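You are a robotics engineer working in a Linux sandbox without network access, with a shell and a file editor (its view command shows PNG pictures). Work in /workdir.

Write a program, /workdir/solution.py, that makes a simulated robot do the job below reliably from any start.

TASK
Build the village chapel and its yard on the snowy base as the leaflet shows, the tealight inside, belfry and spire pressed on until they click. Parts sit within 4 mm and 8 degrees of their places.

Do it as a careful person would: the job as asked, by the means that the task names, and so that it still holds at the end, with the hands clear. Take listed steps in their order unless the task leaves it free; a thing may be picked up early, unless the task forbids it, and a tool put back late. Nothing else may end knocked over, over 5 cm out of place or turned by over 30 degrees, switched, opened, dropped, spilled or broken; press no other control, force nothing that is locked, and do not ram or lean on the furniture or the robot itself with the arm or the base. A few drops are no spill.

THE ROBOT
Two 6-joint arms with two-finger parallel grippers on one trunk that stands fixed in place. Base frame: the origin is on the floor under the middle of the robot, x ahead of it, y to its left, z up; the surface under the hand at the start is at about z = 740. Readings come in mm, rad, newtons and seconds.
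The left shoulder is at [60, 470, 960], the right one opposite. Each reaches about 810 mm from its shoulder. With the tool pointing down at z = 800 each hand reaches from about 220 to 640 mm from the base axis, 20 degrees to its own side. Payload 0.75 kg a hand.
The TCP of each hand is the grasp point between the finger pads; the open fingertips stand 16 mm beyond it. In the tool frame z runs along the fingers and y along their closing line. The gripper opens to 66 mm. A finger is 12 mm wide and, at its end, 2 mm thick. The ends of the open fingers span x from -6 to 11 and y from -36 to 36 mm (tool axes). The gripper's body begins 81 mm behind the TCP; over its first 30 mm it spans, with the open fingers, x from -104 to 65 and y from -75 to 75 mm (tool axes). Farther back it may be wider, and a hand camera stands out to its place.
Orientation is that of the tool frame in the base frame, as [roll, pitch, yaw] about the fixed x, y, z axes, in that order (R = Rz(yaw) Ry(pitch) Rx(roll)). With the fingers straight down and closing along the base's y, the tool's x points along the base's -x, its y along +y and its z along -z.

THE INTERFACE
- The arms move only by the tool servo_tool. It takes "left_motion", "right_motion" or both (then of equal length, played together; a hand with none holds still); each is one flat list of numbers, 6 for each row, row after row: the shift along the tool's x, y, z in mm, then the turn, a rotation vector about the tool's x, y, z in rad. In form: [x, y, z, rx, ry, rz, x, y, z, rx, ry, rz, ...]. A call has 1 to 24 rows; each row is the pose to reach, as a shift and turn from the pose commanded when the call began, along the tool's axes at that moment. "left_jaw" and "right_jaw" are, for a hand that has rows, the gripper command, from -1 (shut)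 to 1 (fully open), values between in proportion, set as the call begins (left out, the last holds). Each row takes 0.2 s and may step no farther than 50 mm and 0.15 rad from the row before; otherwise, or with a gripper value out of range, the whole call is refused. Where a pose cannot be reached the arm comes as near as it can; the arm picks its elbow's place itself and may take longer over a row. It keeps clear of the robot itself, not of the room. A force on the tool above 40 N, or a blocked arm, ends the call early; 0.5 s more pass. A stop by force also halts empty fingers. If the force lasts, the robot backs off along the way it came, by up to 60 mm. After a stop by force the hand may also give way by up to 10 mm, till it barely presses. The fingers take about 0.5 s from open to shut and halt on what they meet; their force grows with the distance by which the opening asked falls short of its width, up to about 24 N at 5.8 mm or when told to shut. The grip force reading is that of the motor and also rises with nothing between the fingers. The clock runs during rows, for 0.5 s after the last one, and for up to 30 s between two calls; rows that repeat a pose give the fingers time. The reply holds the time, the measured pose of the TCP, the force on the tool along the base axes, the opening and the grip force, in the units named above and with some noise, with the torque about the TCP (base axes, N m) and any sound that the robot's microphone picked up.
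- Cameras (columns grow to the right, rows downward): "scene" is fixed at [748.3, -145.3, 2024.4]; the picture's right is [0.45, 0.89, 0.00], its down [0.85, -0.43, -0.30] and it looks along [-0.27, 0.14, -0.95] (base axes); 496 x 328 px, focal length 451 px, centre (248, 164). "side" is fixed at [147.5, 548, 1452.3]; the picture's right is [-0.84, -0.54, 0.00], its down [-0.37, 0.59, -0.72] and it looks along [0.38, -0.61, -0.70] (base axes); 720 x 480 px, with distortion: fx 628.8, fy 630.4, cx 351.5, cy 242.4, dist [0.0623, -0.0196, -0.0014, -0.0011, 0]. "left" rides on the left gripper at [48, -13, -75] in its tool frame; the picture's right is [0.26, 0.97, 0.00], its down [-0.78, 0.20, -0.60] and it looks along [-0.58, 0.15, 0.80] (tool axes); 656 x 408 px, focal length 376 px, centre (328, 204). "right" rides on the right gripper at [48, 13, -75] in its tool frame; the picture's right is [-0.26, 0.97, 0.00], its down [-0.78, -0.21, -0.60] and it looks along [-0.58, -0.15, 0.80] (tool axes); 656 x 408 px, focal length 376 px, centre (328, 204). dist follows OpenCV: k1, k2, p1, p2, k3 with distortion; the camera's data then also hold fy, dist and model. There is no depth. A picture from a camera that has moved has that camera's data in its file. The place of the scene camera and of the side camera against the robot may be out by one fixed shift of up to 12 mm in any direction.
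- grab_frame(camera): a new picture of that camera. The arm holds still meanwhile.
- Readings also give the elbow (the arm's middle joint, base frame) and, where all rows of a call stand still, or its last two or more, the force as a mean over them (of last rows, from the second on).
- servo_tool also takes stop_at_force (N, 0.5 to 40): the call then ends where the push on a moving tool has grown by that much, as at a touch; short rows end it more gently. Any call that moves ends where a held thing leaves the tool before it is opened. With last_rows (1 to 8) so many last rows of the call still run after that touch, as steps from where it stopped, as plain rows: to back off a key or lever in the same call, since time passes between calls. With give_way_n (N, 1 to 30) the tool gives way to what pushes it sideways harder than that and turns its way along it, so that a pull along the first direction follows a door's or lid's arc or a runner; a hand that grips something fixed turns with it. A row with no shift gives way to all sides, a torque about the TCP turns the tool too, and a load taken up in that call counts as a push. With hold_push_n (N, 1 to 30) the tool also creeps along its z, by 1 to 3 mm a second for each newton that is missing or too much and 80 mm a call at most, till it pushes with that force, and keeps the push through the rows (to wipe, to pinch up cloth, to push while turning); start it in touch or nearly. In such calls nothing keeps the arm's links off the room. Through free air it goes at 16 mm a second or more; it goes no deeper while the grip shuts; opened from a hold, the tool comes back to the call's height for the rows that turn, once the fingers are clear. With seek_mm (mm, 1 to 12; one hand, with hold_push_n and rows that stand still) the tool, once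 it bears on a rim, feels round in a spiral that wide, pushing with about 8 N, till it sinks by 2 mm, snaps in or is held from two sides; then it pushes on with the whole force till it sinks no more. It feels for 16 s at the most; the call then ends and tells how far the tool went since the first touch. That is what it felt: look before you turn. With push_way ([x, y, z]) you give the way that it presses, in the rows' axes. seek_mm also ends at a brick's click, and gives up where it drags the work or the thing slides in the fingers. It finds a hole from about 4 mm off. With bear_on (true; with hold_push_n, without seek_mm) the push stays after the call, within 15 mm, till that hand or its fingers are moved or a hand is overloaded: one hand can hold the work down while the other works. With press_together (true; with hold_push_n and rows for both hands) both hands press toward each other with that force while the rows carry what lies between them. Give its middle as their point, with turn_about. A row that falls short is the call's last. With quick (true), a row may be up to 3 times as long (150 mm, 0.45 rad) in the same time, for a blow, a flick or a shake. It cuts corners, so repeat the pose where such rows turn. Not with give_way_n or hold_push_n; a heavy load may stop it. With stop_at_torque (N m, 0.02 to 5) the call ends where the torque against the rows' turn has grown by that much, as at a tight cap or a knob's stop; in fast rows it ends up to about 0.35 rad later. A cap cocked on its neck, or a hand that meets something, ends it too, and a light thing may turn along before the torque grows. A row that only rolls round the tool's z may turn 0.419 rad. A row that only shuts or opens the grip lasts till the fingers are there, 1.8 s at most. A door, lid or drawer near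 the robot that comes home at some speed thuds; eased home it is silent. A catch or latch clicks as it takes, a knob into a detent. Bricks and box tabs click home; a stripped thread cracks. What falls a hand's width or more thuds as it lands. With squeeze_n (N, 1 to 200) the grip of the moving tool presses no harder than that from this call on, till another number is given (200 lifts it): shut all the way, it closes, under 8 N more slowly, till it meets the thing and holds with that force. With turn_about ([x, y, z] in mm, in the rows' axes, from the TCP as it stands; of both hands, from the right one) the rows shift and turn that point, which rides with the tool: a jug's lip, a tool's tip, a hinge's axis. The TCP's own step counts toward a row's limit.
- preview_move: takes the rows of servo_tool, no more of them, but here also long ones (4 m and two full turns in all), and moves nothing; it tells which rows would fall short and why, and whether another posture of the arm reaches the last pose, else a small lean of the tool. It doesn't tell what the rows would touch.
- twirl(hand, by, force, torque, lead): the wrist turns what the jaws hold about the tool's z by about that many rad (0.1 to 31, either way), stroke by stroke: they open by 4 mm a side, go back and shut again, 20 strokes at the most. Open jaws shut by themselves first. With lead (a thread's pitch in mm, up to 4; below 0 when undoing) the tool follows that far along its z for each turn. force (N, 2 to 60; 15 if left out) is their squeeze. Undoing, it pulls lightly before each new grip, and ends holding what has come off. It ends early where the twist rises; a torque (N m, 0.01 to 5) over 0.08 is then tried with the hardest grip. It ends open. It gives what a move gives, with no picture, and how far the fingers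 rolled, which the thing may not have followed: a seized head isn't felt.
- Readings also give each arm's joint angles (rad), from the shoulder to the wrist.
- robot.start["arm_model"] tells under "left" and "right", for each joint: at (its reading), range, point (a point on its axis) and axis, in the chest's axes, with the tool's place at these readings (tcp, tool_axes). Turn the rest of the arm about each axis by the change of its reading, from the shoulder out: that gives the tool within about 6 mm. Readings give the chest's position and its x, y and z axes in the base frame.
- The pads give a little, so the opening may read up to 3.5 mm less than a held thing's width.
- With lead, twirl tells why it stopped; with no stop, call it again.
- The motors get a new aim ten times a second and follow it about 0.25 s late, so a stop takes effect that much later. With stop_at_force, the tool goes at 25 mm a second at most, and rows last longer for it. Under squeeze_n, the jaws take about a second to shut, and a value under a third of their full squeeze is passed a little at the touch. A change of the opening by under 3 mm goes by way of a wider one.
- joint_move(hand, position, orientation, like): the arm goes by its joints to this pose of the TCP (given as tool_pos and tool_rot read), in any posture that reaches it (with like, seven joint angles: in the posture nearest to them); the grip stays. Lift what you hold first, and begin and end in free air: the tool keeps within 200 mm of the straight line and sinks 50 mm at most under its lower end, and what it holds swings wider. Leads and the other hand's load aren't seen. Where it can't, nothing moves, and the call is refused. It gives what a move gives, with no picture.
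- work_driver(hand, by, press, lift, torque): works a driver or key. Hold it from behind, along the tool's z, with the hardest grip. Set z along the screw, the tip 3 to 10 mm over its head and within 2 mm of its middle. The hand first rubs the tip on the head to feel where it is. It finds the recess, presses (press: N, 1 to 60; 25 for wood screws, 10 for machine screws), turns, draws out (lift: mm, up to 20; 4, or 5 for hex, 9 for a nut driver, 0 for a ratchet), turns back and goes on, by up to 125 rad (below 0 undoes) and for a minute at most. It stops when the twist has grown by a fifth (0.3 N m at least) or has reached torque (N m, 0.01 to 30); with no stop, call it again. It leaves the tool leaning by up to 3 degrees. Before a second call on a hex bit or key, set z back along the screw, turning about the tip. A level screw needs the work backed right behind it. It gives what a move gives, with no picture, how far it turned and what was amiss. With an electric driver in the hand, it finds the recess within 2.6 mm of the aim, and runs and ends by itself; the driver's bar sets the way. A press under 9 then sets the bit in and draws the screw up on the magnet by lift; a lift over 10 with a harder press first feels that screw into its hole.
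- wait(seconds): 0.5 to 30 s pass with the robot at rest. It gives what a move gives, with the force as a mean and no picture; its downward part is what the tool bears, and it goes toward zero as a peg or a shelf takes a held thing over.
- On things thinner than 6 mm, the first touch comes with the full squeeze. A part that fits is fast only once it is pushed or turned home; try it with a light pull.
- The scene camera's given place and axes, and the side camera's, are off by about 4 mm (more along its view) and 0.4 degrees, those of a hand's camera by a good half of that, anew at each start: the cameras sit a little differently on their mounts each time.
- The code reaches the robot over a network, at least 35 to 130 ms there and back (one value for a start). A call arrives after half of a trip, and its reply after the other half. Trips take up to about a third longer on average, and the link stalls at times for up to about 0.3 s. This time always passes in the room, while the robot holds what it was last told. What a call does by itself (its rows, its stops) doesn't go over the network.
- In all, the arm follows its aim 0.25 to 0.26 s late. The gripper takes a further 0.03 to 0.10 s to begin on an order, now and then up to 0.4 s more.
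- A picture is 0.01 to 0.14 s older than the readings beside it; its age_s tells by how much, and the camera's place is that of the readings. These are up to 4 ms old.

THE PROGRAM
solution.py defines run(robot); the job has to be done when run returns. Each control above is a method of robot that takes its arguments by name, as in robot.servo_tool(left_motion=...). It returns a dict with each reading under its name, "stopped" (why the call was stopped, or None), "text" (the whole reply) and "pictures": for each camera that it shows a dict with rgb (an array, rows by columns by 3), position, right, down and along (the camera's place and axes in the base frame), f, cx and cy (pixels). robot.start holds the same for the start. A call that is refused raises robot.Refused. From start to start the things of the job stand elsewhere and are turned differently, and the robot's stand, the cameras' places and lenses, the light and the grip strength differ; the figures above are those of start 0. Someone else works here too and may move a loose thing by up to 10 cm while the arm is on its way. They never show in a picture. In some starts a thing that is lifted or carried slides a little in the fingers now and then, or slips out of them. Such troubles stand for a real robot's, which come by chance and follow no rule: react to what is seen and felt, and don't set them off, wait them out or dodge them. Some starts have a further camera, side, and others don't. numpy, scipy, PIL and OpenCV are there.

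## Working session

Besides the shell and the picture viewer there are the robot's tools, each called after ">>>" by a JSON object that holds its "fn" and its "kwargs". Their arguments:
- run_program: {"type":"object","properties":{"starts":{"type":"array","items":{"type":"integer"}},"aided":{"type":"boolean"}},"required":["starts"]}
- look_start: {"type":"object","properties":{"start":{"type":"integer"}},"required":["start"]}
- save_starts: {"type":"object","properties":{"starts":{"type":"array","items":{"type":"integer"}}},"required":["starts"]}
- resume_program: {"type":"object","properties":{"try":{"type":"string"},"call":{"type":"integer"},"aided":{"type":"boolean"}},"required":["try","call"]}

Start 0 reads:
time: 0.0
left_tool_pos: [267.3, 113.3, 1080.6]
left_tool_rot: [3.133, -0.005, -3.142]
left_wrist_force: [0.5, -0.1, -1.1]
left_torque: [0.03, 0.02, -0.01]
left_finger_gap: 66.1
left_grip_force: 0.1
left_joint angles: [1.044, 0.197, 0.0, 1.248, 0.002, 1.707, 1.044]
left_elbow: [121.4, 369.3, 1241.8]
right_tool_pos: [340.0, -97.9, 978.5]
right_tool_rot: [-3.131, -0.01, -3.14]
right_wrist_force: [0.4, 0.3, -0.2]
right_torque: [0.0, 0.02, 0.0]
right_finger_gap: 66.0
right_grip_force: 0.0
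right_joint angles: [0.925, 0.396, 0.0, 1.293, 0.003, 1.466, 0.923]
right_elbow: [162.4, -339.3, 1213.3]
chest position: [-0.1, -0.2, 960.0]
chest axes: [[1.0, 0.0, 0.0], [0.0, 1.0, 0.0], [0.0, 0.0, 1.0]]
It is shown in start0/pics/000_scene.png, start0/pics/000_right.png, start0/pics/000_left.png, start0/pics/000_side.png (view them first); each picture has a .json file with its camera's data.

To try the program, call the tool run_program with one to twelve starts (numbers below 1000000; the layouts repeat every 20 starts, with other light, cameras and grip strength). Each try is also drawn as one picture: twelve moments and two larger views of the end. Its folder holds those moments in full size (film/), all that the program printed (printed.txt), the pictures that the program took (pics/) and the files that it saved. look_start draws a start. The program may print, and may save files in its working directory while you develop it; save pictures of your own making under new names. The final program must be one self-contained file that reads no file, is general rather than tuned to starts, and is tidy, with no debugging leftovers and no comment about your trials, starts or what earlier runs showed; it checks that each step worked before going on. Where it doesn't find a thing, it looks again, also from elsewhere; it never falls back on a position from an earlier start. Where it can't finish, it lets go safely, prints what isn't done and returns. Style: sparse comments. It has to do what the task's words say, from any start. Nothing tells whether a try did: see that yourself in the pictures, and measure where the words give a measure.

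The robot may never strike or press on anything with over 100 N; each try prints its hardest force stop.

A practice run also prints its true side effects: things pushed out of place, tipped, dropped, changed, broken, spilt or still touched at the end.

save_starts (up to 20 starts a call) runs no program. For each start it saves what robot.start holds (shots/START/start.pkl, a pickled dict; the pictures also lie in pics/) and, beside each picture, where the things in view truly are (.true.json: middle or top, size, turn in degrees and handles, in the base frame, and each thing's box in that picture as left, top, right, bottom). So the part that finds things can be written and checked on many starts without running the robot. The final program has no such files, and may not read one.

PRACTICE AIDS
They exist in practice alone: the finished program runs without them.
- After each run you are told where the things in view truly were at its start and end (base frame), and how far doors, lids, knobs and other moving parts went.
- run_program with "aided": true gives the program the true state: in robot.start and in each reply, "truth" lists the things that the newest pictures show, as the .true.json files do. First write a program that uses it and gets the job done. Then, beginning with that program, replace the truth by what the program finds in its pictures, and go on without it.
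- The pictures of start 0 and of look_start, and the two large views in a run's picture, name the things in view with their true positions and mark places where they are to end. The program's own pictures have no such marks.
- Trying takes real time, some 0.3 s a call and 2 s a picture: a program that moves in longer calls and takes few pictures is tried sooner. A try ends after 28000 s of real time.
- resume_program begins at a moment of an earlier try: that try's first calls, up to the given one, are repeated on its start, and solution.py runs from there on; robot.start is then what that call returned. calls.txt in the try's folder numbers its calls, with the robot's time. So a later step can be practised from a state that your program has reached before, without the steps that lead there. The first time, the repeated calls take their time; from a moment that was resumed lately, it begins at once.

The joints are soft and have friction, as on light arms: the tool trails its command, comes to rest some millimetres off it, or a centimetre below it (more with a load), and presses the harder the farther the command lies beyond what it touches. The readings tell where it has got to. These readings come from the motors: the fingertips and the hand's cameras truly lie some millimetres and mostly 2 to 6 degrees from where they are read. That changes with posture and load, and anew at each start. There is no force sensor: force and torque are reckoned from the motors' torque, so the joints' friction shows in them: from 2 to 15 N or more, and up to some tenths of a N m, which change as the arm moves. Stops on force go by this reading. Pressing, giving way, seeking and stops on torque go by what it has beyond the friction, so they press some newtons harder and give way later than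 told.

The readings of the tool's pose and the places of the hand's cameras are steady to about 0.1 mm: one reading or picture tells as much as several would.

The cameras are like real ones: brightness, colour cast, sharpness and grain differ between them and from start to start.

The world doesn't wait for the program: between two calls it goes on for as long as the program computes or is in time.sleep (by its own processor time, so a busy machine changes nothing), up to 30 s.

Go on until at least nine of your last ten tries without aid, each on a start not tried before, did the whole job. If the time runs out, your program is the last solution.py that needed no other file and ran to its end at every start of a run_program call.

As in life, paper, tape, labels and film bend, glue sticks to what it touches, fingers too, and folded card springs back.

```bash
cd /workdir; ls -laR . | head -50; nproc; free -g; python3 -c "import cv2, scipy, numpy; print(cv2.__version__, scipy.__version__, numpy.__version__)"; pip list 2>/dev/null
```

```text
.:
total 16
drwxr-xr-x  4 agent agent 4096 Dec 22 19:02 .
drwxr-xr-x 22 root  root  4096 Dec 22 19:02 ..
drwxr-xr-x  2 agent agent 4096 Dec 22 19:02 pics
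drwxr-xr-x  3 agent agent 4096 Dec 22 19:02 start0

./pics:
total 8
drwxr-xr-x 2 agent agent 4096 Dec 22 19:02 .
drwxr-xr-x 4 agent agent 4096 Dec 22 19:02 ..

./start0:
total 12
drwxr-xr-x 3 agent agent 4096 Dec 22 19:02 .
drwxr-xr-x 4 agent agent 4096 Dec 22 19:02 ..
drwxr-xr-x 2 agent agent 4096 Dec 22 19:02 pics

./start0/pics:
total 1452
drwxr-xr-x 2 agent agent   4096 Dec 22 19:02 .
drwxr-xr-x 3 agent agent   4096 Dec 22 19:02 ..
-rw-r--r-- 1 agent agent    194 Jan  1  1970 000_left.json
-rw-r--r-- 1 agent agent 363463 Jan  1  1970 000_left.png
-rw-r--r-- 1 agent agent    197 Jan  1  1970 000_right.json
-rw-r--r-- 1 agent agent 328983 Jan  1  1970 000_right.png
-rw-r--r-- 1 agent agent    196 Jan  1  1970 000_scene.json
-rw-r--r-- 1 agent agent 266993 Jan  1  1970 000_scene.png
-rw-r--r-- 1 agent agent    277 Jan  1  1970 000_side.json
-rw-r--r-- 1 agent agent 491666 Jan  1  1970 000_side.png
2
               total        used        free      shared  buff/cache   available
Mem:               3           0           3           0           0           3
Swap:              0           0           0
4.12.0 1.16.1 2.3.5
```

View /workdir/start0/pics/000_scene.png

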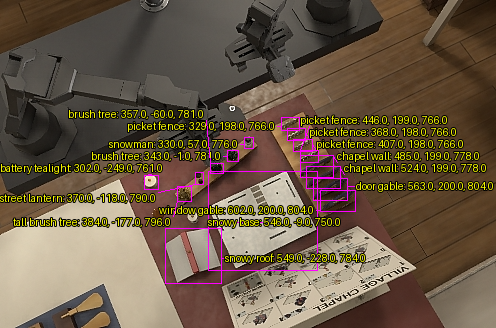

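View /workdir/start0/pics/000_right.png

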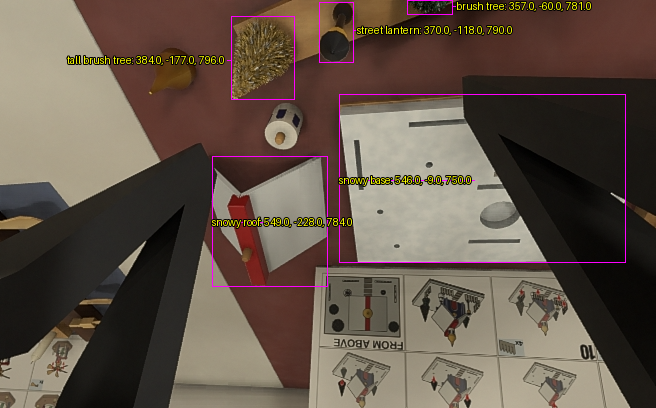

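View /workdir/start0/pics/000_left.png

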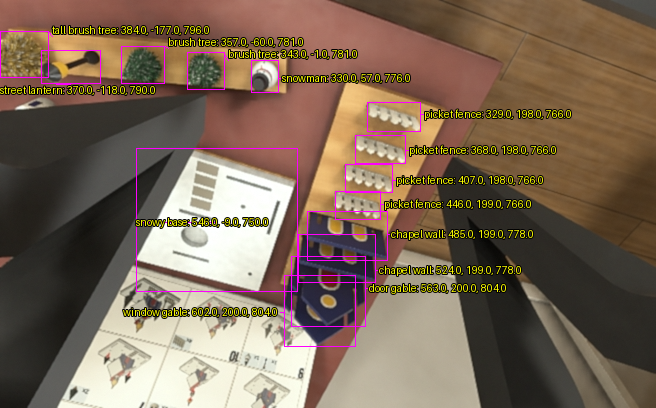

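View /workdir/start0/pics/000_side.png

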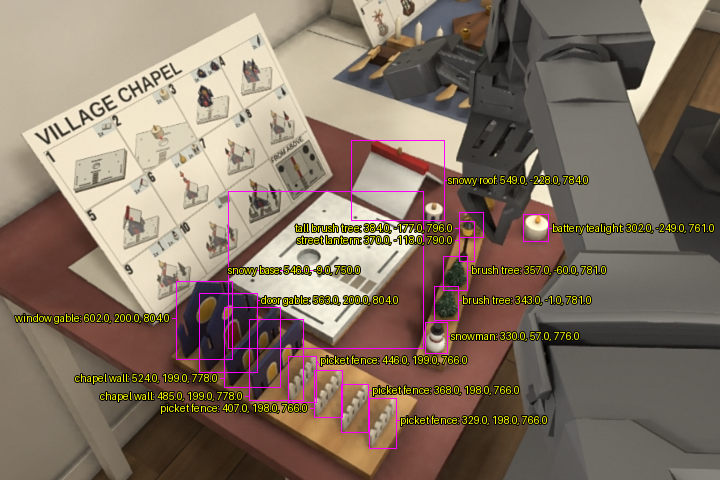

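>>> {"fn": "save_starts", "kwargs": {"starts": [0,1,2,3,4,5,6,7,8,9,10,11,12,13,14,15,16,17,18,19]}}

```text
shots/0: start.pkl, pics/000_scene.true.json, pics/000_right.true.json, pics/000_left.true.json, pics/000_side.true.json
shots/1: start.pkl, pics/000_scene.true.json, pics/000_right.true.json, pics/000_left.true.json, pics/000_side.true.json
shots/2: start.pkl, pics/000_scene.true.json, pics/000_right.true.json, pics/000_left.true.json, pics/000_side.true.json
shots/3: start.pkl, pics/000_scene.true.json, pics/000_right.true.json, pics/000_left.true.json, pics/000_side.true.json
shots/4: start.pkl, pics/000_scene.true.json, pics/000_right.true.json, pics/000_left.true.json, pics/000_side.true.json
shots/5: start.pkl, pics/000_scene.true.json, pics/000_right.true.json, pics/000_left.true.json, pics/000_side.true.json
shots/6: start.pkl, pics/000_scene.true.json, pics/000_right.true.json, pics/000_left.true.json, pics/000_side.true.json
shots/7: start.pkl, pics/000_scene.true.json, pics/000_right.true.json, pics/000_left.true.json, pics/000_side.true.json
shots/8: start.pkl, pics/000_scene.true.json, pics/000_right.true.json, pics/000_left.true.json, pics/000_side.true.json
shots/9: start.pkl, pics/000_scene.true.json, pics/000_right.true.json, pics/000_left.true.json, pics/000_side.true.json
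shots/10: start.pkl, pics/000_scene.true.json, pics/000_right.true.json, pics/000_left.true.json, pics/000_side.true.json
shots/11: start.pkl, pics/000_scene.true.json, pics/000_right.true.json, pics/000_left.true.json, pics/000_side.true.json
shots/12: start.pkl, pics/000_scene.true.json, pics/000_right.true.json, pics/000_left.true.json, pics/000_side.true.json
shots/13: start.pkl, pics/000_scene.true.json, pics/000_right.true.json, pics/000_left.true.json, pics/000_side.true.json
shots/14: start.pkl, pics/000_scene.true.json, pics/000_right.true.json, pics/000_left.true.json, pics/000_side.true.json
shots/15: start.pkl, pics/000_scene.true.json, pics/000_right.true.json, pics/000_left.true.json, pics/000_side.true.json
shots/16: start.pkl, pics/000_scene.true.json, pics/000_right.true.json, pics/000_left.true.json, pics/000_side.true.json
shots/17: start.pkl, pics/000_scene.true.json, pics/000_right.true.json, pics/000_left.true.json, pics/000_side.true.json
shots/18: start.pkl, pics/000_scene.true.json, pics/000_right.true.json, pics/000_left.true.json, pics/000_side.true.json
shots/19: start.pkl, pics/000_scene.true.json, pics/000_right.true.json, pics/000_left.true.json, pics/000_side.true.json
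```

```bash
cd /workdir; mkdir -p dev view; cat > dev/ov.py <<'E'
import pickle,json,numpy as np,cv2,sys
ims=[]
for s in range(20):
    st=pickle.load(open(f'shots/{s}/start.pkl','rb'))
    im=st['pictures']['scene']['rgb'][:,:,::-1].copy()
    cv2.putText(im,str(s),(5,20),0,0.7,(0,255,255),2)
    ims.append(im)
    d=json.load(open(f'shots/{s}/pics/000_scene.true.json'))
    print(s,list(st['pictures']),st['left_tool_pos'],st['right_tool_pos'],st['chest position'],st['pictures']['scene']['position'],st['pictures']['scene']['f'],st['pictures']['left']['f'],st['pictures']['right']['f'])
    print('   ',[(t['name'].split()[-1][:5],*[int(x) for x in t['centre'][:2]],int(t['yaw'])) for t in d['things']], d['things'][0]['foot_top_z'])
for k in range(0,20,9):
    g=ims[k:k+9]
    while len(g)<9: g.append(np.zeros_like(ims[0]))
    cv2.imwrite(f'view/ov{k//9}.png',np.vstack([np.hstack(g[i:i+3]) for i in (0,3,6)]))
E
python3 dev/ov.py
```

```text
0 ['scene', 'right', 'left', 'side'] [267.3, 113.3, 1080.6] [340.0, -97.9, 978.5] [-0.1, -0.2, 960.0] [ 748.3 -145.3 2024.4] 450.6 375.6 375.6
    [('base', 546, -9, -91), ('teali', 302, -249, -97), ('gable', 563, 200, -90), ('gable', 602, 200, -90), ('wall', 485, 199, -90), ('wall', 524, 199, -90), ('roof', 549, -228, -96), ('fence', 329, 198, -90), ('fence', 368, 198, -90), ('fence', 407, 198, -90), ('fence', 446, 199, -90), ('snowm', 330, 57, -77), ('tree', 343, -1, -77), ('tree', 357, -60, -77), ('lante', 370, -118, -77), ('tree', 384, -177, -77)] [740.0, 760.0]
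1 ['scene', 'right', 'left', 'side'] [268.0, 112.0, 1067.1] [335.4, -112.4, 1024.9] [0.2, 0.0, 960.1] [ 591.2  192.2 2075.8] 450.6 375.6 375.6
    [('base', 502, -30, -84), ('teali', 329, -262, -78), ('gable', 531, 197, -86), ('gable', 570, 200, -86), ('wall', 453, 193, -86), ('wall', 492, 195, -86), ('roof', 592, -250, -90), ('fence', 297, 183, -86), ('fence', 336, 185, -86), ('fence', 375, 188, -86), ('fence', 414, 190, -86), ('snowm', 330, 68, -90), ('tree', 331, 8, -90), ('tree', 331, -52, -90), ('lante', 331, -112, -90), ('tree', 331, -172, -90)] [740.0, 760.0]
2 ['scene', 'right', 'left', 'side'] [324.2, 143.3, 1039.3] [336.6, -109.6, 991.3] [-0.1, 0.0, 959.9] [  92.8 -267.2 2059.9] 450.6 375.6 375.6
    [('base', 489, -20, -101), ('teali', 331, -274, -85), ('gable', 548, 204, -90), ('gable', 587, 204, -90), ('wall', 470, 204, -90), ('wall', 509, 204, -90), ('roof', 573, -248, -90), ('fence', 314, 203, -90), ('fence', 353, 203, -90), ('fence', 392, 203, -90), ('fence', 431, 204, -90), ('snowm', 326, 87, -96), ('tree', 320, 27, -96), ('tree', 314, -33, -96), ('lante', 308, -93, -96), ('tree', 301, -152, -96)] [740.0, 760.0]
3 ['scene', 'right', 'left', 'side'] [351.3, 227.7, 1052.3] [325.2, -140.6, 1050.8] [-0.0, -0.0, 960.2] [-2.0000e+00 -2.2160e+02  2.0223e+03] 450.6 375.6 375.6
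    [('base', 541, -18, -93), ('teali', 307, -264, -118), ('gable', 550, 201, -92), ('gable', 589, 200, -92), ('wall', 472, 204, -92), ('wall', 511, 203, -92), ('roof', 599, -245, -86), ('fence', 316, 209, -92), ('fence', 355, 207, -92), ('fence', 394, 206, -92), ('fence', 433, 205, -92), ('snowm', 382, 91, -109), ('tree', 363, 34, -109), ('tree', 343, -22, -109), ('lante', 323, -79, -109), ('tree', 303, -136, -109)] [740.0, 760.0]
4 ['scene', 'right', 'left', 'side'] [323.6, 144.8, 1040.4] [322.3, -146.8, 1005.8] [-0.0, -0.1, 960.0] [ 188.6 -140.3 1744.3] 396.1 375.6 375.6
    [('base', 490, -18, -84), ('teali', 368, -278, -90), ('gable', 583, 211, -86), ('gable', 621, 213, -86), ('wall', 505, 206, -86), ('wall', 544, 208, -86), ('roof', 573, -248, -90), ('fence', 349, 196, -86), ('fence', 388, 198, -86), ('fence', 427, 201, -86), ('fence', 466, 203, -86), ('snowm', 316, 71, -84), ('tree', 322, 11, -84), ('tree', 328, -49, -84), ('lante', 334, -108, -84), ('tree', 340, -168, -84)] [740.0, 760.0]
5 ['scene', 'right', 'left', 'side'] [267.3, 112.8, 1069.2] [386.9, -158.5, 954.6] [0.0, -0.0, 959.9] [ 290.9  122.6 1764.3] 328.6 375.6 375.6
    [('base', 486, -22, -100), ('teali', 305, -272, -97), ('gable', 574, 214, -89), ('gable', 613, 215, -89), ('wall', 496, 212, -89), ('wall', 535, 213, -89), ('roof', 573, -248, -90), ('fence', 340, 209, -89), ('fence', 379, 209, -89), ('fence', 418, 210, -89), ('fence', 457, 211, -89), ('snowm', 318, 55, -92), ('tree', 316, -5, -92), ('tree', 314, -64, -92), ('lante', 313, -124, -92), ('tree', 311, -184, -92)] [740.0, 760.0]
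6 ['scene', 'right', 'left', 'side'] [378.5, 177.0, 999.9] [333.4, -118.5, 1023.5] [-0.1, -0.1, 960.1] [ 259.4  -74.9 1755.6] 380.0 375.6 375.6
    [('base', 542, -28, -85), ('teali', 370, -262, -122), ('gable', 551, 196, -95), ('gable', 589, 192, -95), ('wall', 473, 203, -95), ('wall', 512, 199, -95), ('roof', 583, -245, -88), ('fence', 317, 217, -95), ('fence', 356, 214, -95), ('fence', 395, 210, -95), ('fence', 434, 206, -95), ('snowm', 330, 76, -97), ('tree', 323, 17, -97), ('tree', 315, -43, -97), ('lante', 308, -103, -97), ('tree', 300, -162, -97)] [740.0, 760.0]
7 ['scene', 'right', 'left', 'side'] [311.5, 169.7, 1077.7] [274.9, -92.6, 1059.5] [-0.0, -0.1, 960.2] [ 520.9  -68.4 1754.3] 284.1 375.6 375.6
    [('base', 532, -24, -92), ('teali', 301, -204, -63), ('gable', 544, 199, -90), ('gable', 583, 199, -90), ('wall', 466, 200, -90), ('wall', 505, 199, -90), ('roof', 581, -237, -87), ('fence', 310, 200, -90), ('fence', 349, 200, -90), ('fence', 388, 200, -90), ('fence', 427, 200, -90), ('snowm', 385, 27, -91), ('tree', 384, -33, -91), ('tree', 383, -93, -91), ('lante', 383, -153, -91), ('tree', 382, -213, -91)] [740.0, 760.0]
8 ['scene', 'right', 'left', 'side'] [357.4, 217.6, 1049.1] [330.7, -126.9, 1017.2] [0.1, 0.1, 960.0] [  89.1 -203.2 2052.8] 450.6 375.6 375.6
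    [('base', 474, -25, -86), ('teali', 384, -282, -99), ('gable', 528, 209, -85), ('gable', 567, 212, -85), ('wall', 450, 203, -85), ('wall', 489, 206, -85), ('roof', 573, -248, -90), ('fence', 295, 190, -85), ('fence', 334, 193, -85), ('fence', 373, 196, -85), ('fence', 412, 199, -85), ('snowm', 304, 63, -91), ('tree', 303, 3, -91), ('tree', 302, -57, -91), ('lante', 301, -117, -91), ('tree', 300, -177, -91)] [740.0, 760.0]
9 ['scene', 'right', 'left', 'side'] [372.4, 189.6, 978.1] [324.6, -141.7, 1020.1] [0.0, 0.1, 960.1] [ 225.8 -109.8 1757.6] 397.2 375.6 375.6
    [('base', 493, -25, -81), ('teali', 330, -208, -95), ('gable', 566, 219, -89), ('gable', 605, 220, -89), ('wall', 488, 217, -89), ('wall', 527, 218, -89), ('roof', 573, -248, -90), ('fence', 332, 214, -89), ('fence', 371, 215, -89), ('fence', 410, 216, -89), ('fence', 449, 217, -89), ('snowm', 288, 100, -88), ('tree', 290, 40, -88), ('tree', 292, -20, -88), ('lante', 294, -80, -88), ('tree', 296, -140, -88)] [740.0, 760.0]
10 ['scene', 'right', 'left', 'side'] [312.5, 167.2, 1074.3] [332.1, -123.0, 1056.7] [0.1, -0.0, 960.0] [ 240.9 -117.8 1727.1] 420.0 375.6 375.6
    [('base', 504, -12, -92), ('teali', 320, -242, -55), ('gable', 573, 198, -95), ('gable', 612, 195, -95), ('wall', 495, 204, -95), ('wall', 534, 201, -95), ('roof', 566, -237, -97), ('fence', 340, 216, -95), ('fence', 378, 213, -95), ('fence', 417, 210, -95), ('fence', 456, 207, -95), ('snowm', 339, 79, -90), ('tree', 339, 19, -90), ('tree', 339, -41, -90), ('lante', 339, -101, -90), ('tree', 339, -161, -90)] [740.0, 760.0]
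11 ['scene', 'right', 'left', 'side'] [358.1, 216.4, 1030.3] [280.4, -74.3, 1065.4] [-0.1, 0.1, 960.0] [ 584.5  -66.4 1733. ] 300.2 375.6 375.6
    [('base', 478, -6, -91), ('teali', 348, -295, -92), ('gable', 560, 202, -94), ('gable', 599, 199, -94), ('wall', 482, 207, -94), ('wall', 521, 204, -94), ('roof', 587, -238, -95), ('fence', 327, 218, -94), ('fence', 366, 216, -94), ('fence', 404, 213, -94), ('fence', 443, 210, -94), ('snowm', 295, 78, -91), ('tree', 294, 18, -91), ('tree', 293, -42, -91), ('lante', 292, -102, -91), ('tree', 291, -162, -91)] [740.0, 760.0]
12 ['scene', 'right', 'left', 'side'] [366.5, 202.2, 988.0] [332.6, -121.3, 985.4] [-0.0, -0.1, 960.0] [  71.3 -180.4 2068.9] 450.6 375.6 375.6
    [('base', 484, -24, -100), ('teali', 373, -230, -82), ('gable', 546, 193, -90), ('gable', 585, 192, -90), ('wall', 468, 193, -90), ('wall', 507, 193, -90), ('roof', 573, -248, -90), ('fence', 312, 195, -90), ('fence', 351, 194, -90), ('fence', 390, 194, -90), ('fence', 429, 194, -90), ('snowm', 320, 90, -89), ('tree', 321, 30, -89), ('tree', 323, -30, -89), ('lante', 324, -90, -89), ('tree', 326, -150, -89)] [740.0, 760.0]
13 ['scene', 'right', 'left', 'side'] [321.0, 149.7, 1040.6] [277.9, -82.4, 1064.4] [-0.1, -0.1, 960.1] [ 520.2  -77.1 1743.9] 305.2 375.6 375.6
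    [('base', 500, -11, -95), ('teali', 373, -286, -88), ('gable', 596, 208, -92), ('gable', 635, 207, -92), ('wall', 518, 210, -92), ('wall', 557, 209, -92), ('roof', 547, -232, -89), ('fence', 362, 215, -92), ('fence', 401, 214, -92), ('fence', 440, 212, -92), ('fence', 479, 211, -92), ('snowm', 303, 54, -94), ('tree', 299, -6, -94), ('tree', 295, -66, -94), ('lante', 292, -125, -94), ('tree', 288, -185, -94)] [740.0, 760.0]
14 ['scene', 'right', 'left', 'side'] [264.2, 119.4, 1080.1] [340.2, -96.1, 985.6] [-0.1, -0.1, 960.0] [ 519.2 -133.3 1735.1] 312.9 375.6 375.6
    [('base', 545, -8, -94), ('teali', 351, -257, -89), ('gable', 592, 216, -91), ('gable', 631, 215, -91), ('wall', 514, 218, -91), ('wall', 553, 217, -91), ('roof', 567, -235, -84), ('fence', 358, 221, -91), ('fence', 397, 220, -91), ('fence', 436, 219, -91), ('fence', 475, 219, -91), ('snowm', 351, 50, -91), ('tree', 350, -10, -91), ('tree', 350, -70, -91), ('lante', 349, -130, -91), ('tree', 349, -190, -91)] [740.0, 760.0]
15 ['scene', 'right', 'left', 'side'] [370.9, 193.7, 1010.3] [332.3, -122.7, 1043.3] [-0.0, -0.0, 959.9] [ 235.4 -159.2 1771.7] 427.6 375.6 375.6
    [('base', 479, -35, -91), ('teali', 370, -277, -95), ('gable', 520, 214, -89), ('gable', 559, 214, -89), ('wall', 442, 213, -89), ('wall', 481, 213, -89), ('roof', 573, -248, -90), ('fence', 286, 211, -89), ('fence', 325, 212, -89), ('fence', 364, 212, -89), ('fence', 403, 213, -89), ('snowm', 313, 114, -86), ('tree', 317, 54, -86), ('tree', 321, -6, -86), ('lante', 326, -66, -86), ('tree', 330, -125, -86)] [740.0, 760.0]
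16 ['scene', 'right', 'left', 'side'] [328.7, 132.2, 986.9] [332.1, -123.1, 1003.9] [-0.1, -0.1, 960.0] [ 615.9 -102.5 1732.1] 310.5 375.6 375.6
    [('base', 474, -24, -94), ('teali', 308, -284, -86), ('gable', 581, 200, -86), ('gable', 620, 202, -86), ('wall', 503, 195, -86), ('wall', 542, 197, -86), ('roof', 594, -242, -85), ('fence', 347, 184, -86), ('fence', 386, 187, -86), ('fence', 425, 189, -86), ('fence', 464, 192, -86), ('snowm', 310, 84, -87), ('tree', 314, 24, -87), ('tree', 317, -36, -87), ('lante', 321, -96, -87), ('tree', 324, -156, -87)] [740.0, 760.0]
17 ['scene', 'right', 'left', 'side'] [315.3, 162.1, 1034.6] [329.5, -129.0, 989.0] [-0.0, -0.1, 960.0] [ 640.4  187.2 1682.6] 366.2 375.6 375.6
    [('base', 520, -24, -85), ('teali', 358, -238, -110), ('gable', 539, 202, -90), ('gable', 578, 202, -90), ('wall', 461, 203, -90), ('wall', 500, 203, -90), ('roof', 570, -245, -94), ('fence', 305, 204, -90), ('fence', 344, 204, -90), ('fence', 383, 204, -90), ('fence', 422, 203, -90), ('snowm', 300, 90, -80), ('tree', 311, 31, -80), ('tree', 321, -28, -80), ('lante', 332, -87, -80), ('tree', 343, -146, -80)] [740.0, 760.0]
18 ['scene', 'right', 'left', 'side'] [317.3, 158.6, 1029.3] [340.4, -96.4, 996.9] [-0.1, 0.0, 960.1] [ 808.9   -6.9 2017.9] 450.6 375.6 375.6
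    [('base', 534, -34, -94), ('teali', 341, -288, -84), ('gable', 588, 203, -92), ('gable', 627, 202, -92), ('wall', 510, 205, -92), ('wall', 549, 204, -92), ('roof', 573, -248, -90), ('fence', 354, 209, -92), ('fence', 393, 208, -92), ('fence', 432, 207, -92), ('fence', 471, 206, -92), ('snowm', 363, 98, -94), ('tree', 359, 38, -94), ('tree', 354, -22, -94), ('lante', 349, -82, -94), ('tree', 345, -142, -94)] [740.0, 760.0]
19 ['scene', 'right', 'left', 'side'] [322.1, 148.5, 1052.4] [328.4, -133.2, 1054.6] [0.2, -0.0, 960.1] [ 147.8 -162.5 1743.1] 407.8 375.6 375.6
    [('base', 524, -17, -90), ('teali', 368, -200, -100), ('gable', 545, 201, -93), ('gable', 584, 199, -93), ('wall', 467, 205, -93), ('wall', 506, 203, -93), ('roof', 565, -238, -93), ('fence', 311, 214, -93), ('fence', 350, 212, -93), ('fence', 389, 210, -93), ('fence', 428, 208, -93), ('snowm', 293, 92, -87), ('tree', 296, 32, -87), ('tree', 299, -28, -87), ('lante', 302, -88, -87), ('tree', 305, -148, -87)] [740.0, 760.0]
```

View /workdir/view/ov0.png

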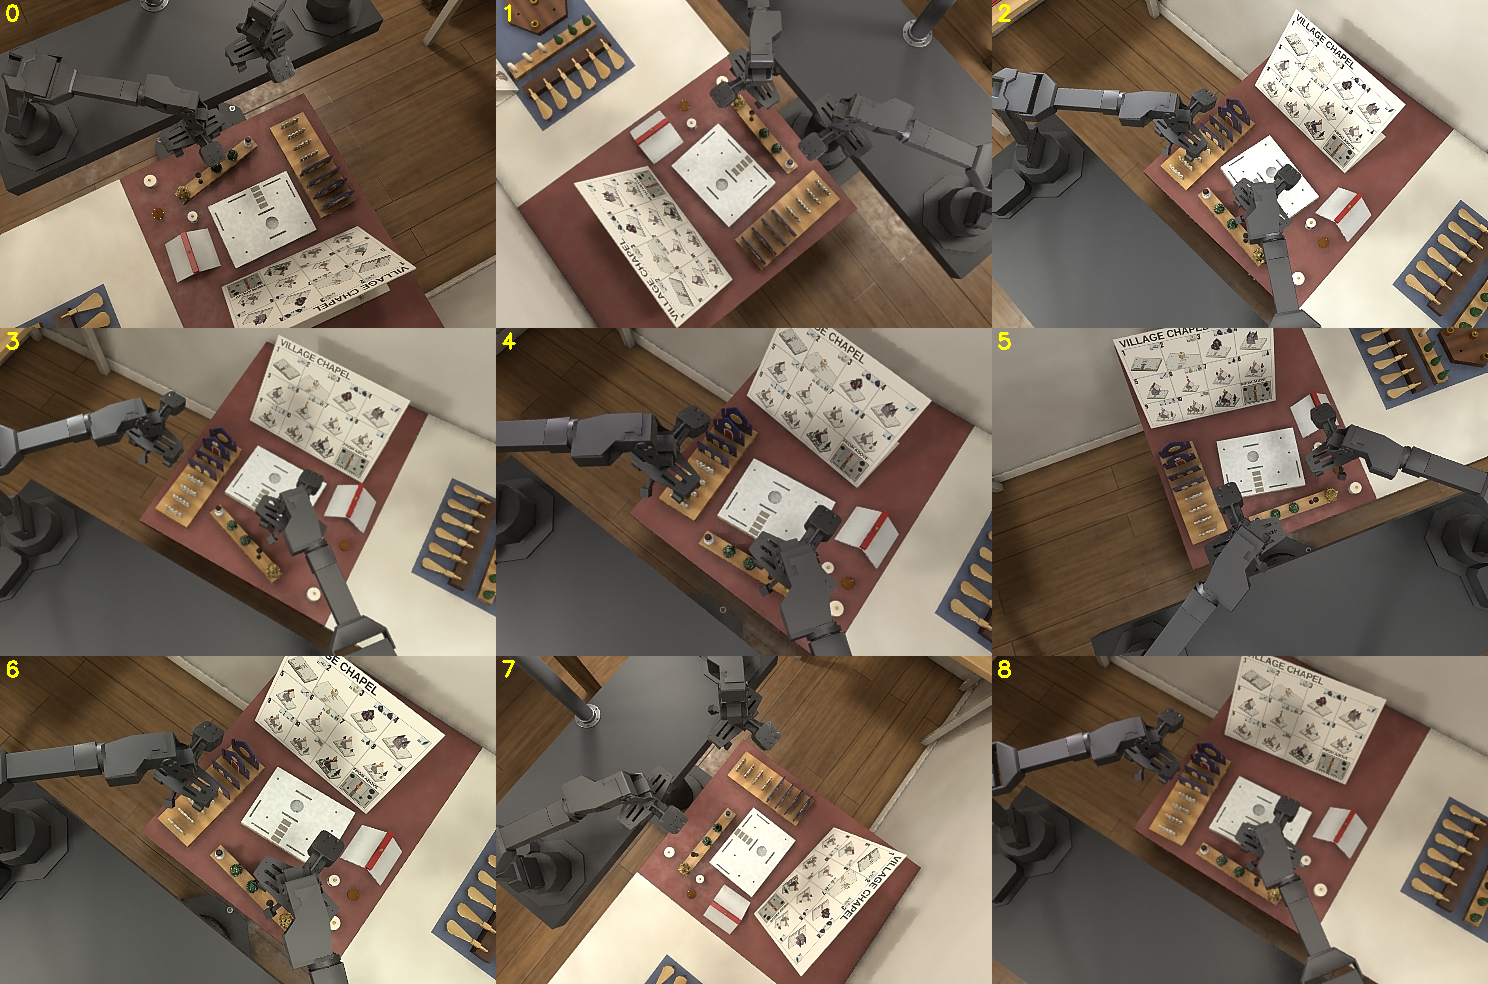

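View /workdir/view/ov1.png

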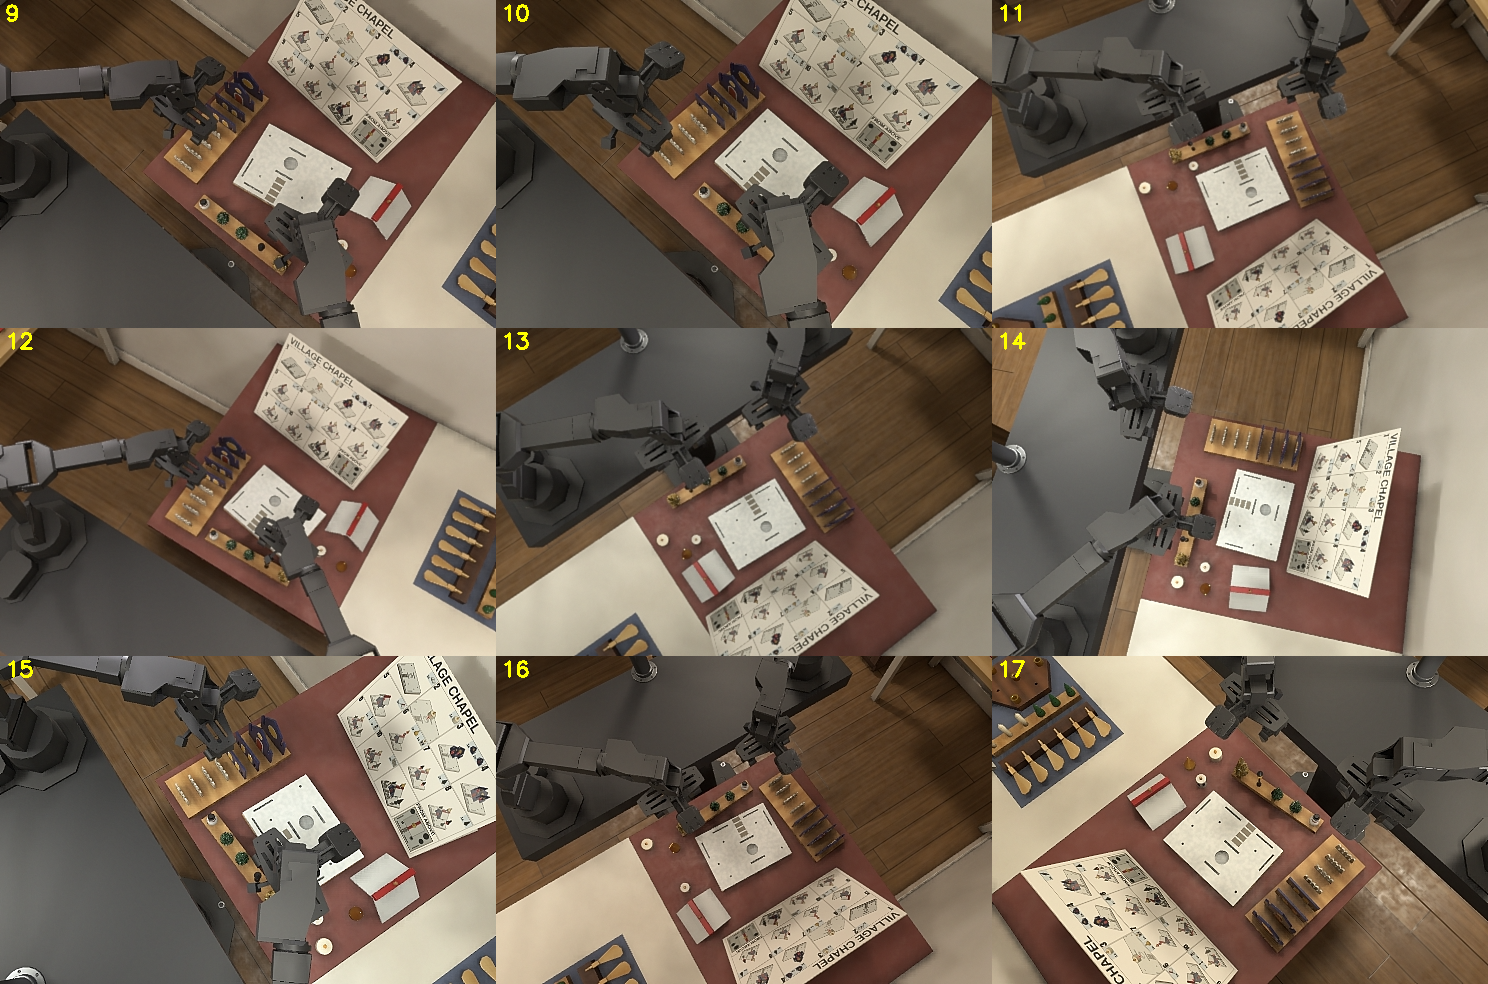

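```bash
cd /workdir; cat > solution.py <<'E'
import numpy as np, os, pickle, time
from scipy.spatial.transform import Rotation as Rot

def rpy(r): return Rot.from_euler('xyz', r).as_matrix()
DOWN = np.diag([-1., 1., -1.])
def rz(a): return Rot.from_euler('z', a, degrees=True).as_matrix()
def ry(a): return Rot.from_euler('y', a, degrees=True).as_matrix()

class Arm:
    def __init__(s, robot, side):
        s.robot, s.side = robot, side
        s.p = np.array(robot.start[side + '_tool_pos']); s.R = rpy(robot.start[side + '_tool_rot'])
    def go(s, p, R, step=30, **kw):
        p = np.array(p, float)
        d = s.R.T @ (p - s.p); w = Rot.from_matrix(s.R.T @ R).as_rotvec()
        n = int(max(1, np.ceil(np.linalg.norm(d) / step), np.ceil(np.linalg.norm(w) / 0.12)))
        rows = [np.r_[d, w] * (i + 1) / n for i in range(n)]
        r = s.robot.servo_tool(**{s.side + '_motion': [float(x) for x in np.ravel(rows)]}, **kw)
        s.p, s.R = p, R
        q = np.array(r[s.side + '_tool_pos']); Q = rpy(r[s.side + '_tool_rot'])
        print(s.side, 'goal', p, 'err', (q - p).round(1), np.degrees(Rot.from_matrix(Q @ R.T).as_rotvec()).round(1), r['stopped'], r[s.side + '_wrist_force'], list(r.get('pictures', {})), r['time'])
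        return r

def run(robot):
    print(os.getcwd(), os.listdir('.'))
    L, Rr = Arm(robot, 'left'), Arm(robot, 'right')
    out = []
    def snap(c):
        r = robot.grab_frame(camera=c); out.append(r); return r
    r = L.go([330, 330, 1050], DOWN)
    print(r['text'])
    for y in (-120, -20, 80):
        for z, x in ((980, 640), (900, 610)):
            Rr.go([x, y, z], ry(-10) @ DOWN) if False else None
    for y, x, z in ((-130, 620, 1000), (-30, 620, 1000), (70, 600, 1000), (70, 590, 930), (-30, 590, 930), (-130, 590, 930)):
        Rr.go([x, y, z], ry(-10) @ DOWN)
        r = snap('right')
    print(r['text'], r.keys())
    if 'truth' in r: print(r['truth'])
    Rr.go([450, -20, 930], ry(30) @ DOWN); snap('right')
    Rr.go([500, -20, 880], ry(35) @ DOWN); snap('right')
    snap('scene'); snap('side')
    pickle.dump(out, open('out.pkl', 'wb'))
E
```

```text
(no output)
```

>>> {"fn": "run_program", "kwargs": {"starts": [0], "aided": true}}

```text
start 0: the program ran to its end; ended at 14 s after 19 calls; force stops 0; side effects: none; picture: runs/002_start0/film.png
truly, at the start (base frame, mm): snowy base middle [546.0, -9.0, 750.0], turned -91.0 degrees; battery tealight middle [302.0, -249.0, 761.0], turned -97.0 degrees; door gable middle [563.0, 200.0, 804.0], turned -90.0 degrees; window gable middle [602.0, 200.0, 804.0], turned -90.0 degrees; chapel wall middle [485.0, 199.0, 778.0], turned -90.0 degrees; chapel wall middle [524.0, 199.0, 778.0], turned -90.0 degrees; snowy roof middle [549.0, -228.0, 784.0], turned -96.0 degrees; picket fence middle [329.0, 198.0, 766.0], turned -90.0 degrees; picket fence middle [368.0, 198.0, 766.0], turned -90.0 degrees; picket fence middle [407.0, 198.0, 766.0], turned -90.0 degrees;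 picket fence middle [446.0, 199.0, 766.0], turned -90.0 degrees; snowman middle [330.0, 57.0, 776.0], turned -77.0 degrees; brush tree middle [343.0, -1.0, 781.0], turned -77.0 degrees; brush tree middle [357.0, -60.0, 781.0], turned -77.0 degrees; street lantern middle [370.0, -118.0, 790.0], turned -77.0 degrees; tall brush tree middle [384.0, -177.0, 796.0], turned -77.0 degrees
truly, at the end (base frame, mm): snowy base middle [546.0, -9.0, 750.0], turned -91.0 degrees; battery tealight middle [302.0, -249.0, 761.0], turned -97.0 degrees; door gable middle [563.0, 200.0, 804.0], turned -90.0 degrees; window gable middle [602.0, 200.0, 804.0], turned -90.0 degrees; chapel wall middle [485.0, 199.0, 778.0], turned -90.0 degrees; chapel wall middle [524.0, 199.0, 778.0], turned -90.0 degrees; snowy roof middle [549.0, -228.0, 784.0], turned -96.0 degrees; picket fence middle [329.0, 198.0, 766.0], turned -90.0 degrees; picket fence middle [368.0, 198.0, 766.0], turned -90.0 degrees; picket fence middle [407.0, 198.0, 766.0], turned -90.0 degrees; picket fence middle [446.0, 199.0, 766.0], turned -90.0 degrees; snowman middle [330.0, 57.0, 776.0], turned -77.0 degrees; brush tree middle [343.0, -1.0, 781.0], turned -77.0 degrees; brush tree middle [357.0, -60.0, 781.0], turned -77.0 degrees; street lantern middle [370.0, -118.0, 790.0], turned -77.0 degrees; tall brush tree middle [384.0, -177.0, 796.0], turned -77.0 degrees
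en', 'truth', 'pictures'])
[{'name': 'snowy base', 'centre': [546.0, -9.0, 750.0], 'size': [254.0, 194.0, 20.0], 'yaw': -91.0, 'tilt': 0, 'foot_top_z': [740.0, 760.0]}, {'name': 'battery tealight', 'centre': [302.0, -249.0, 761.0], 'size': [36.0, 36.0, 42.0], 'yaw': -97.0, 'tilt': 0, 'foot_top_z': [740.0, 782.0]}, {'name': 'door gable', 'centre': [563.0, 200.0, 804.0], 'size': [100.0, 8.0, 115.0], 'yaw': -90.0, 'tilt': 0, 'foot_top_z': [746.0, 862.0]}, {'name': 'window gable', 'centre': [602.0, 200.0, 804.0], 'size': [100.0, 5.0, 115.0], 'yaw': -90.0, 'tilt': 0, 'foot_top_z': [746.0, 862.0]}, {'name': 'chapel wall', 'centre': [485.0, 199.0, 778.0], 'size': [100.0, 5.0, 64.0], 'yaw': -90.0, 'tilt': 0, 'foot_top_z': [746.0, 810.0]}, {'name': 'chapel wall', 'centre': [524.0, 199.0, 778.0], 'size': [100.0, 5.0, 64.0], 'yaw': -90.0, 'tilt': 0, 'foot_top_z': [746.0, 810.0]}, {'name': 'snowy roof', 'centre': [549.0, -228.0, 784.0], 'size': [128.0, 112.0, 89.0], 'yaw': -96.0, 'tilt': 0, 'foot_top_z': [740.0, 829.0]}, {'name': 'picket fence', 'centre': [329.0, 198.0, 766.0], 'size': [56.0, 4.0, 40.0], 'yaw': -90.0, 'tilt': 0, 'foot_top_z': [746.0, 786.0]}, {'name': 'picket fence', 'centre': [368.0, 198.0, 766.0], 'size': [56.0, 4.0, 40.0], 'yaw': -90.0, 'tilt': 0, 'foot_top_z': [746.0, 786.0]}, {'name': 'picket fence', 'centre': [407.0, 198.0, 766.0], 'size': [56.0, 4.0, 40.0], 'yaw': -90.0, 'tilt': 0, 'foot_top_z': [746.0, 786.0]}, {'name': 'picket fence', 'centre': [446.0, 199.0, 766.0], 'size': [56.0, 4.0, 40.0], 'yaw': -90.0, 'tilt': 0, 'foot_top_z': [746.0, 786.0]}, {'name': 'snowman', 'centre': [330.0, 57.0, 776.0], 'size': [26.0, 26.0, 60.0], 'yaw': -77.0, 'tilt': 0, 'foot_top_z': [746.0, 807.0]}, {'name': 'brush tree', 'centre': [343.0, -1.0, 781.0], 'size': [30.0, 30.0,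 70.0], 'yaw': -77.0, 'tilt': 0, 'foot_top_z': [746.0, 816.0]}, {'name': 'brush tree', 'centre': [357.0, -60.0, 781.0], 'size': [30.0, 30.0, 70.0], 'yaw': -77.0, 'tilt': 0, 'foot_top_z': [746.0, 816.0]}, {'name': 'street lantern', 'centre': [370.0, -118.0, 790.0], 'size': [18.0, 18.0, 87.0], 'yaw': -77.0, 'tilt': 0, 'foot_top_z': [746.0, 833.0]}, {'name': 'tall brush tree', 'centre': [384.0, -177.0, 796.0], 'size': [38.0, 38.0, 100.0], 'yaw': -77.0, 'tilt': 0, 'foot_top_z': [746.0, 846.0]}]
right goal [450. -20. 930.] err [ -90.7 -186.4    4.6] [0.4 3.2 0.1] None [-4.5, -3.0, -0.6] [] 12.6
right goal [500. -20. 880.] err [ -96.5 -182.8    2.4] [ 0.2  3.5 -0.1] None [-6.8, -2.7, 0.1] [] 13.9
```

```bash
cd /workdir; ls -R runs | head -60; cat runs/002_start0/printed.txt | cut -c1-300; cat runs/002_start0/calls.txt | cut -c1-200
```

```text
runs:
002_start0

runs/002_start0:
calls.txt
film
film.png
out.pkl
pics
printed.txt
solution.py

runs/002_start0/film:
00_0s.png
01_0s.png
02_5s.png
03_5s.png
04_5s.png
05_11s.png
06_11s.png
07_14s.png
08_14s.png
09_14s.png
10_14s.png
11_14s.png

runs/002_start0/pics:
000_left.json
000_left.png
000_right.json
000_right.png
000_scene.json
000_scene.png
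000_side.json
000_side.png
003_right.json
003_right.png
006_right.json
006_right.png
008_right.json
008_right.png
010_right.json
010_right.png
012_right.json
012_right.png
015_right.json
015_right.png
017_right.json
017_right.png
019_right.json
019_right.png
020_scene.json
020_scene.png
021_side.json
021_side.png
/workdir/runs/002_start0 ['.link', 'solution.py', 'printed.txt', 'pics']
left goal [ 330.  330. 1050.] err [ 0.9 -2.3 -4.5] [-0.1  1.1 -0. ] None [4.0, -2.1, 1.5] [] 2.2
time: 2.2
left_tool_pos: [330.9, 327.7, 1045.5]
left_tool_rot: [-3.14, -0.019, 3.141]
left_wrist_force: [4.0, -2.1, 1.5]
left_torque: [0.05, 0.06, -0.01]
left_finger_gap: 66.1
left_grip_force: 0.1
left_joint angles: [0.478, -0.162, 0.0, 1.801, 0.01, 1.518, 0.476]
left_elbow: [71.4, 467.2, 1265.4]
right_tool_pos: [340.3, -97.8, 978.2]
right_tool_rot: [-3.133, -0.007, -3.14]
right_wrist_force: [2.2, 2.5, 1.5]
right_torque: [-0.08, 0.07, 0.04]
right_finger_gap: 66.0
right_grip_force: 0.2
right_joint angles: [0.925, 0.396, 0.0, 1.293, 0.002, 1.464, 0.923]
right_elbow: [162.4, -339.3, 1213.3]
left joints allow a turn about the tool's z of: [3.491, -2.443]
chest position: [-0.1, -0.2, 960.0]
chest axes: [[1.0, 0.0, 0.0], [0.0, 1.0, 0.0], [0.0, 0.0, 1.0]]
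right goal [ 620. -130. 1000.] err [-106.3   13.    -5.3] [0.3 4.3 0.1] None [-2.7, -1.8, -0.2] [] 4.2
right goal [ 620.  -30. 1000.] err [-105.9  -86.7   -4.3] [0.4 4.2 0.1] None [-2.0, -1.2, 0.5] [] 5.2
right goal [ 600.   70. 1000.] err [ -87.2 -185.5   -7.6] [0.1 4.5 0.1] None [-1.7, -3.0, -0.5] [] 6.1
right goal [590.  70. 930.] err [ -90.4 -184.3  -22.7] [-0.8  5.3 -0. ] None [7.9, 5.9, 1.4] [] 7.5
right goal [590. -30. 930.] err [ -92.8 -181.8  -22. ] [-0.5  5.6 -0.1] None [5.5, 3.3, -0.3] [] 9.1
right goal [ 590. -130.  930.] err [ -92.9 -182.4  -19.3] [ 0.   5.6 -0. ] None [5.1, 2.0, 0.5] [] 10.6
taken dict_keys(['stopped', 'text', 'taken', 'truth', 'pictures'])
[{'name': 'snowy base', 'centre': [546.0, -9.0, 750.0], 'size': [254.0, 194.0, 20.0], 'yaw': -91.0, 'tilt': 0, 'foot_top_z': [740.0, 760.0]}, {'name': 'battery tealight', 'centre': [302.0, -249.0, 761.0], 'size': [36.0, 36.0, 42.0], 'yaw': -97.0, 'tilt': 0, 'foot_top_z': [740.0, 782.0]}, {'name': 'd
right goal [450. -20. 930.] err [ -90.7 -186.4    4.6] [0.4 3.2 0.1] None [-4.5, -3.0, -0.6] [] 12.6
right goal [500. -20. 880.] err [ -96.5 -182.8    2.4] [ 0.2  3.5 -0.1] None [-6.8, -2.7, 0.1] [] 13.9
1 2.2 s servo_tool
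2 4.2 s servo_tool
3 4.3 s grab_frame
4 5.2 s servo_tool
5 5.3 s grab_frame
6 6.1 s servo_tool
7 6.2 s grab_frame
8 7.5 s servo_tool
9 7.7 s grab_frame
10 9.1 s servo_tool
11 9.2 s grab_frame
12 10.6 s servo_tool
13 10.8 s grab_frame
14 12.6 s servo_tool
15 12.7 s grab_frame
16 13.9 s servo_tool
17 14.0 s grab_frame
18 14.2 s grab_frame
19 14.3 s grab_frame
```

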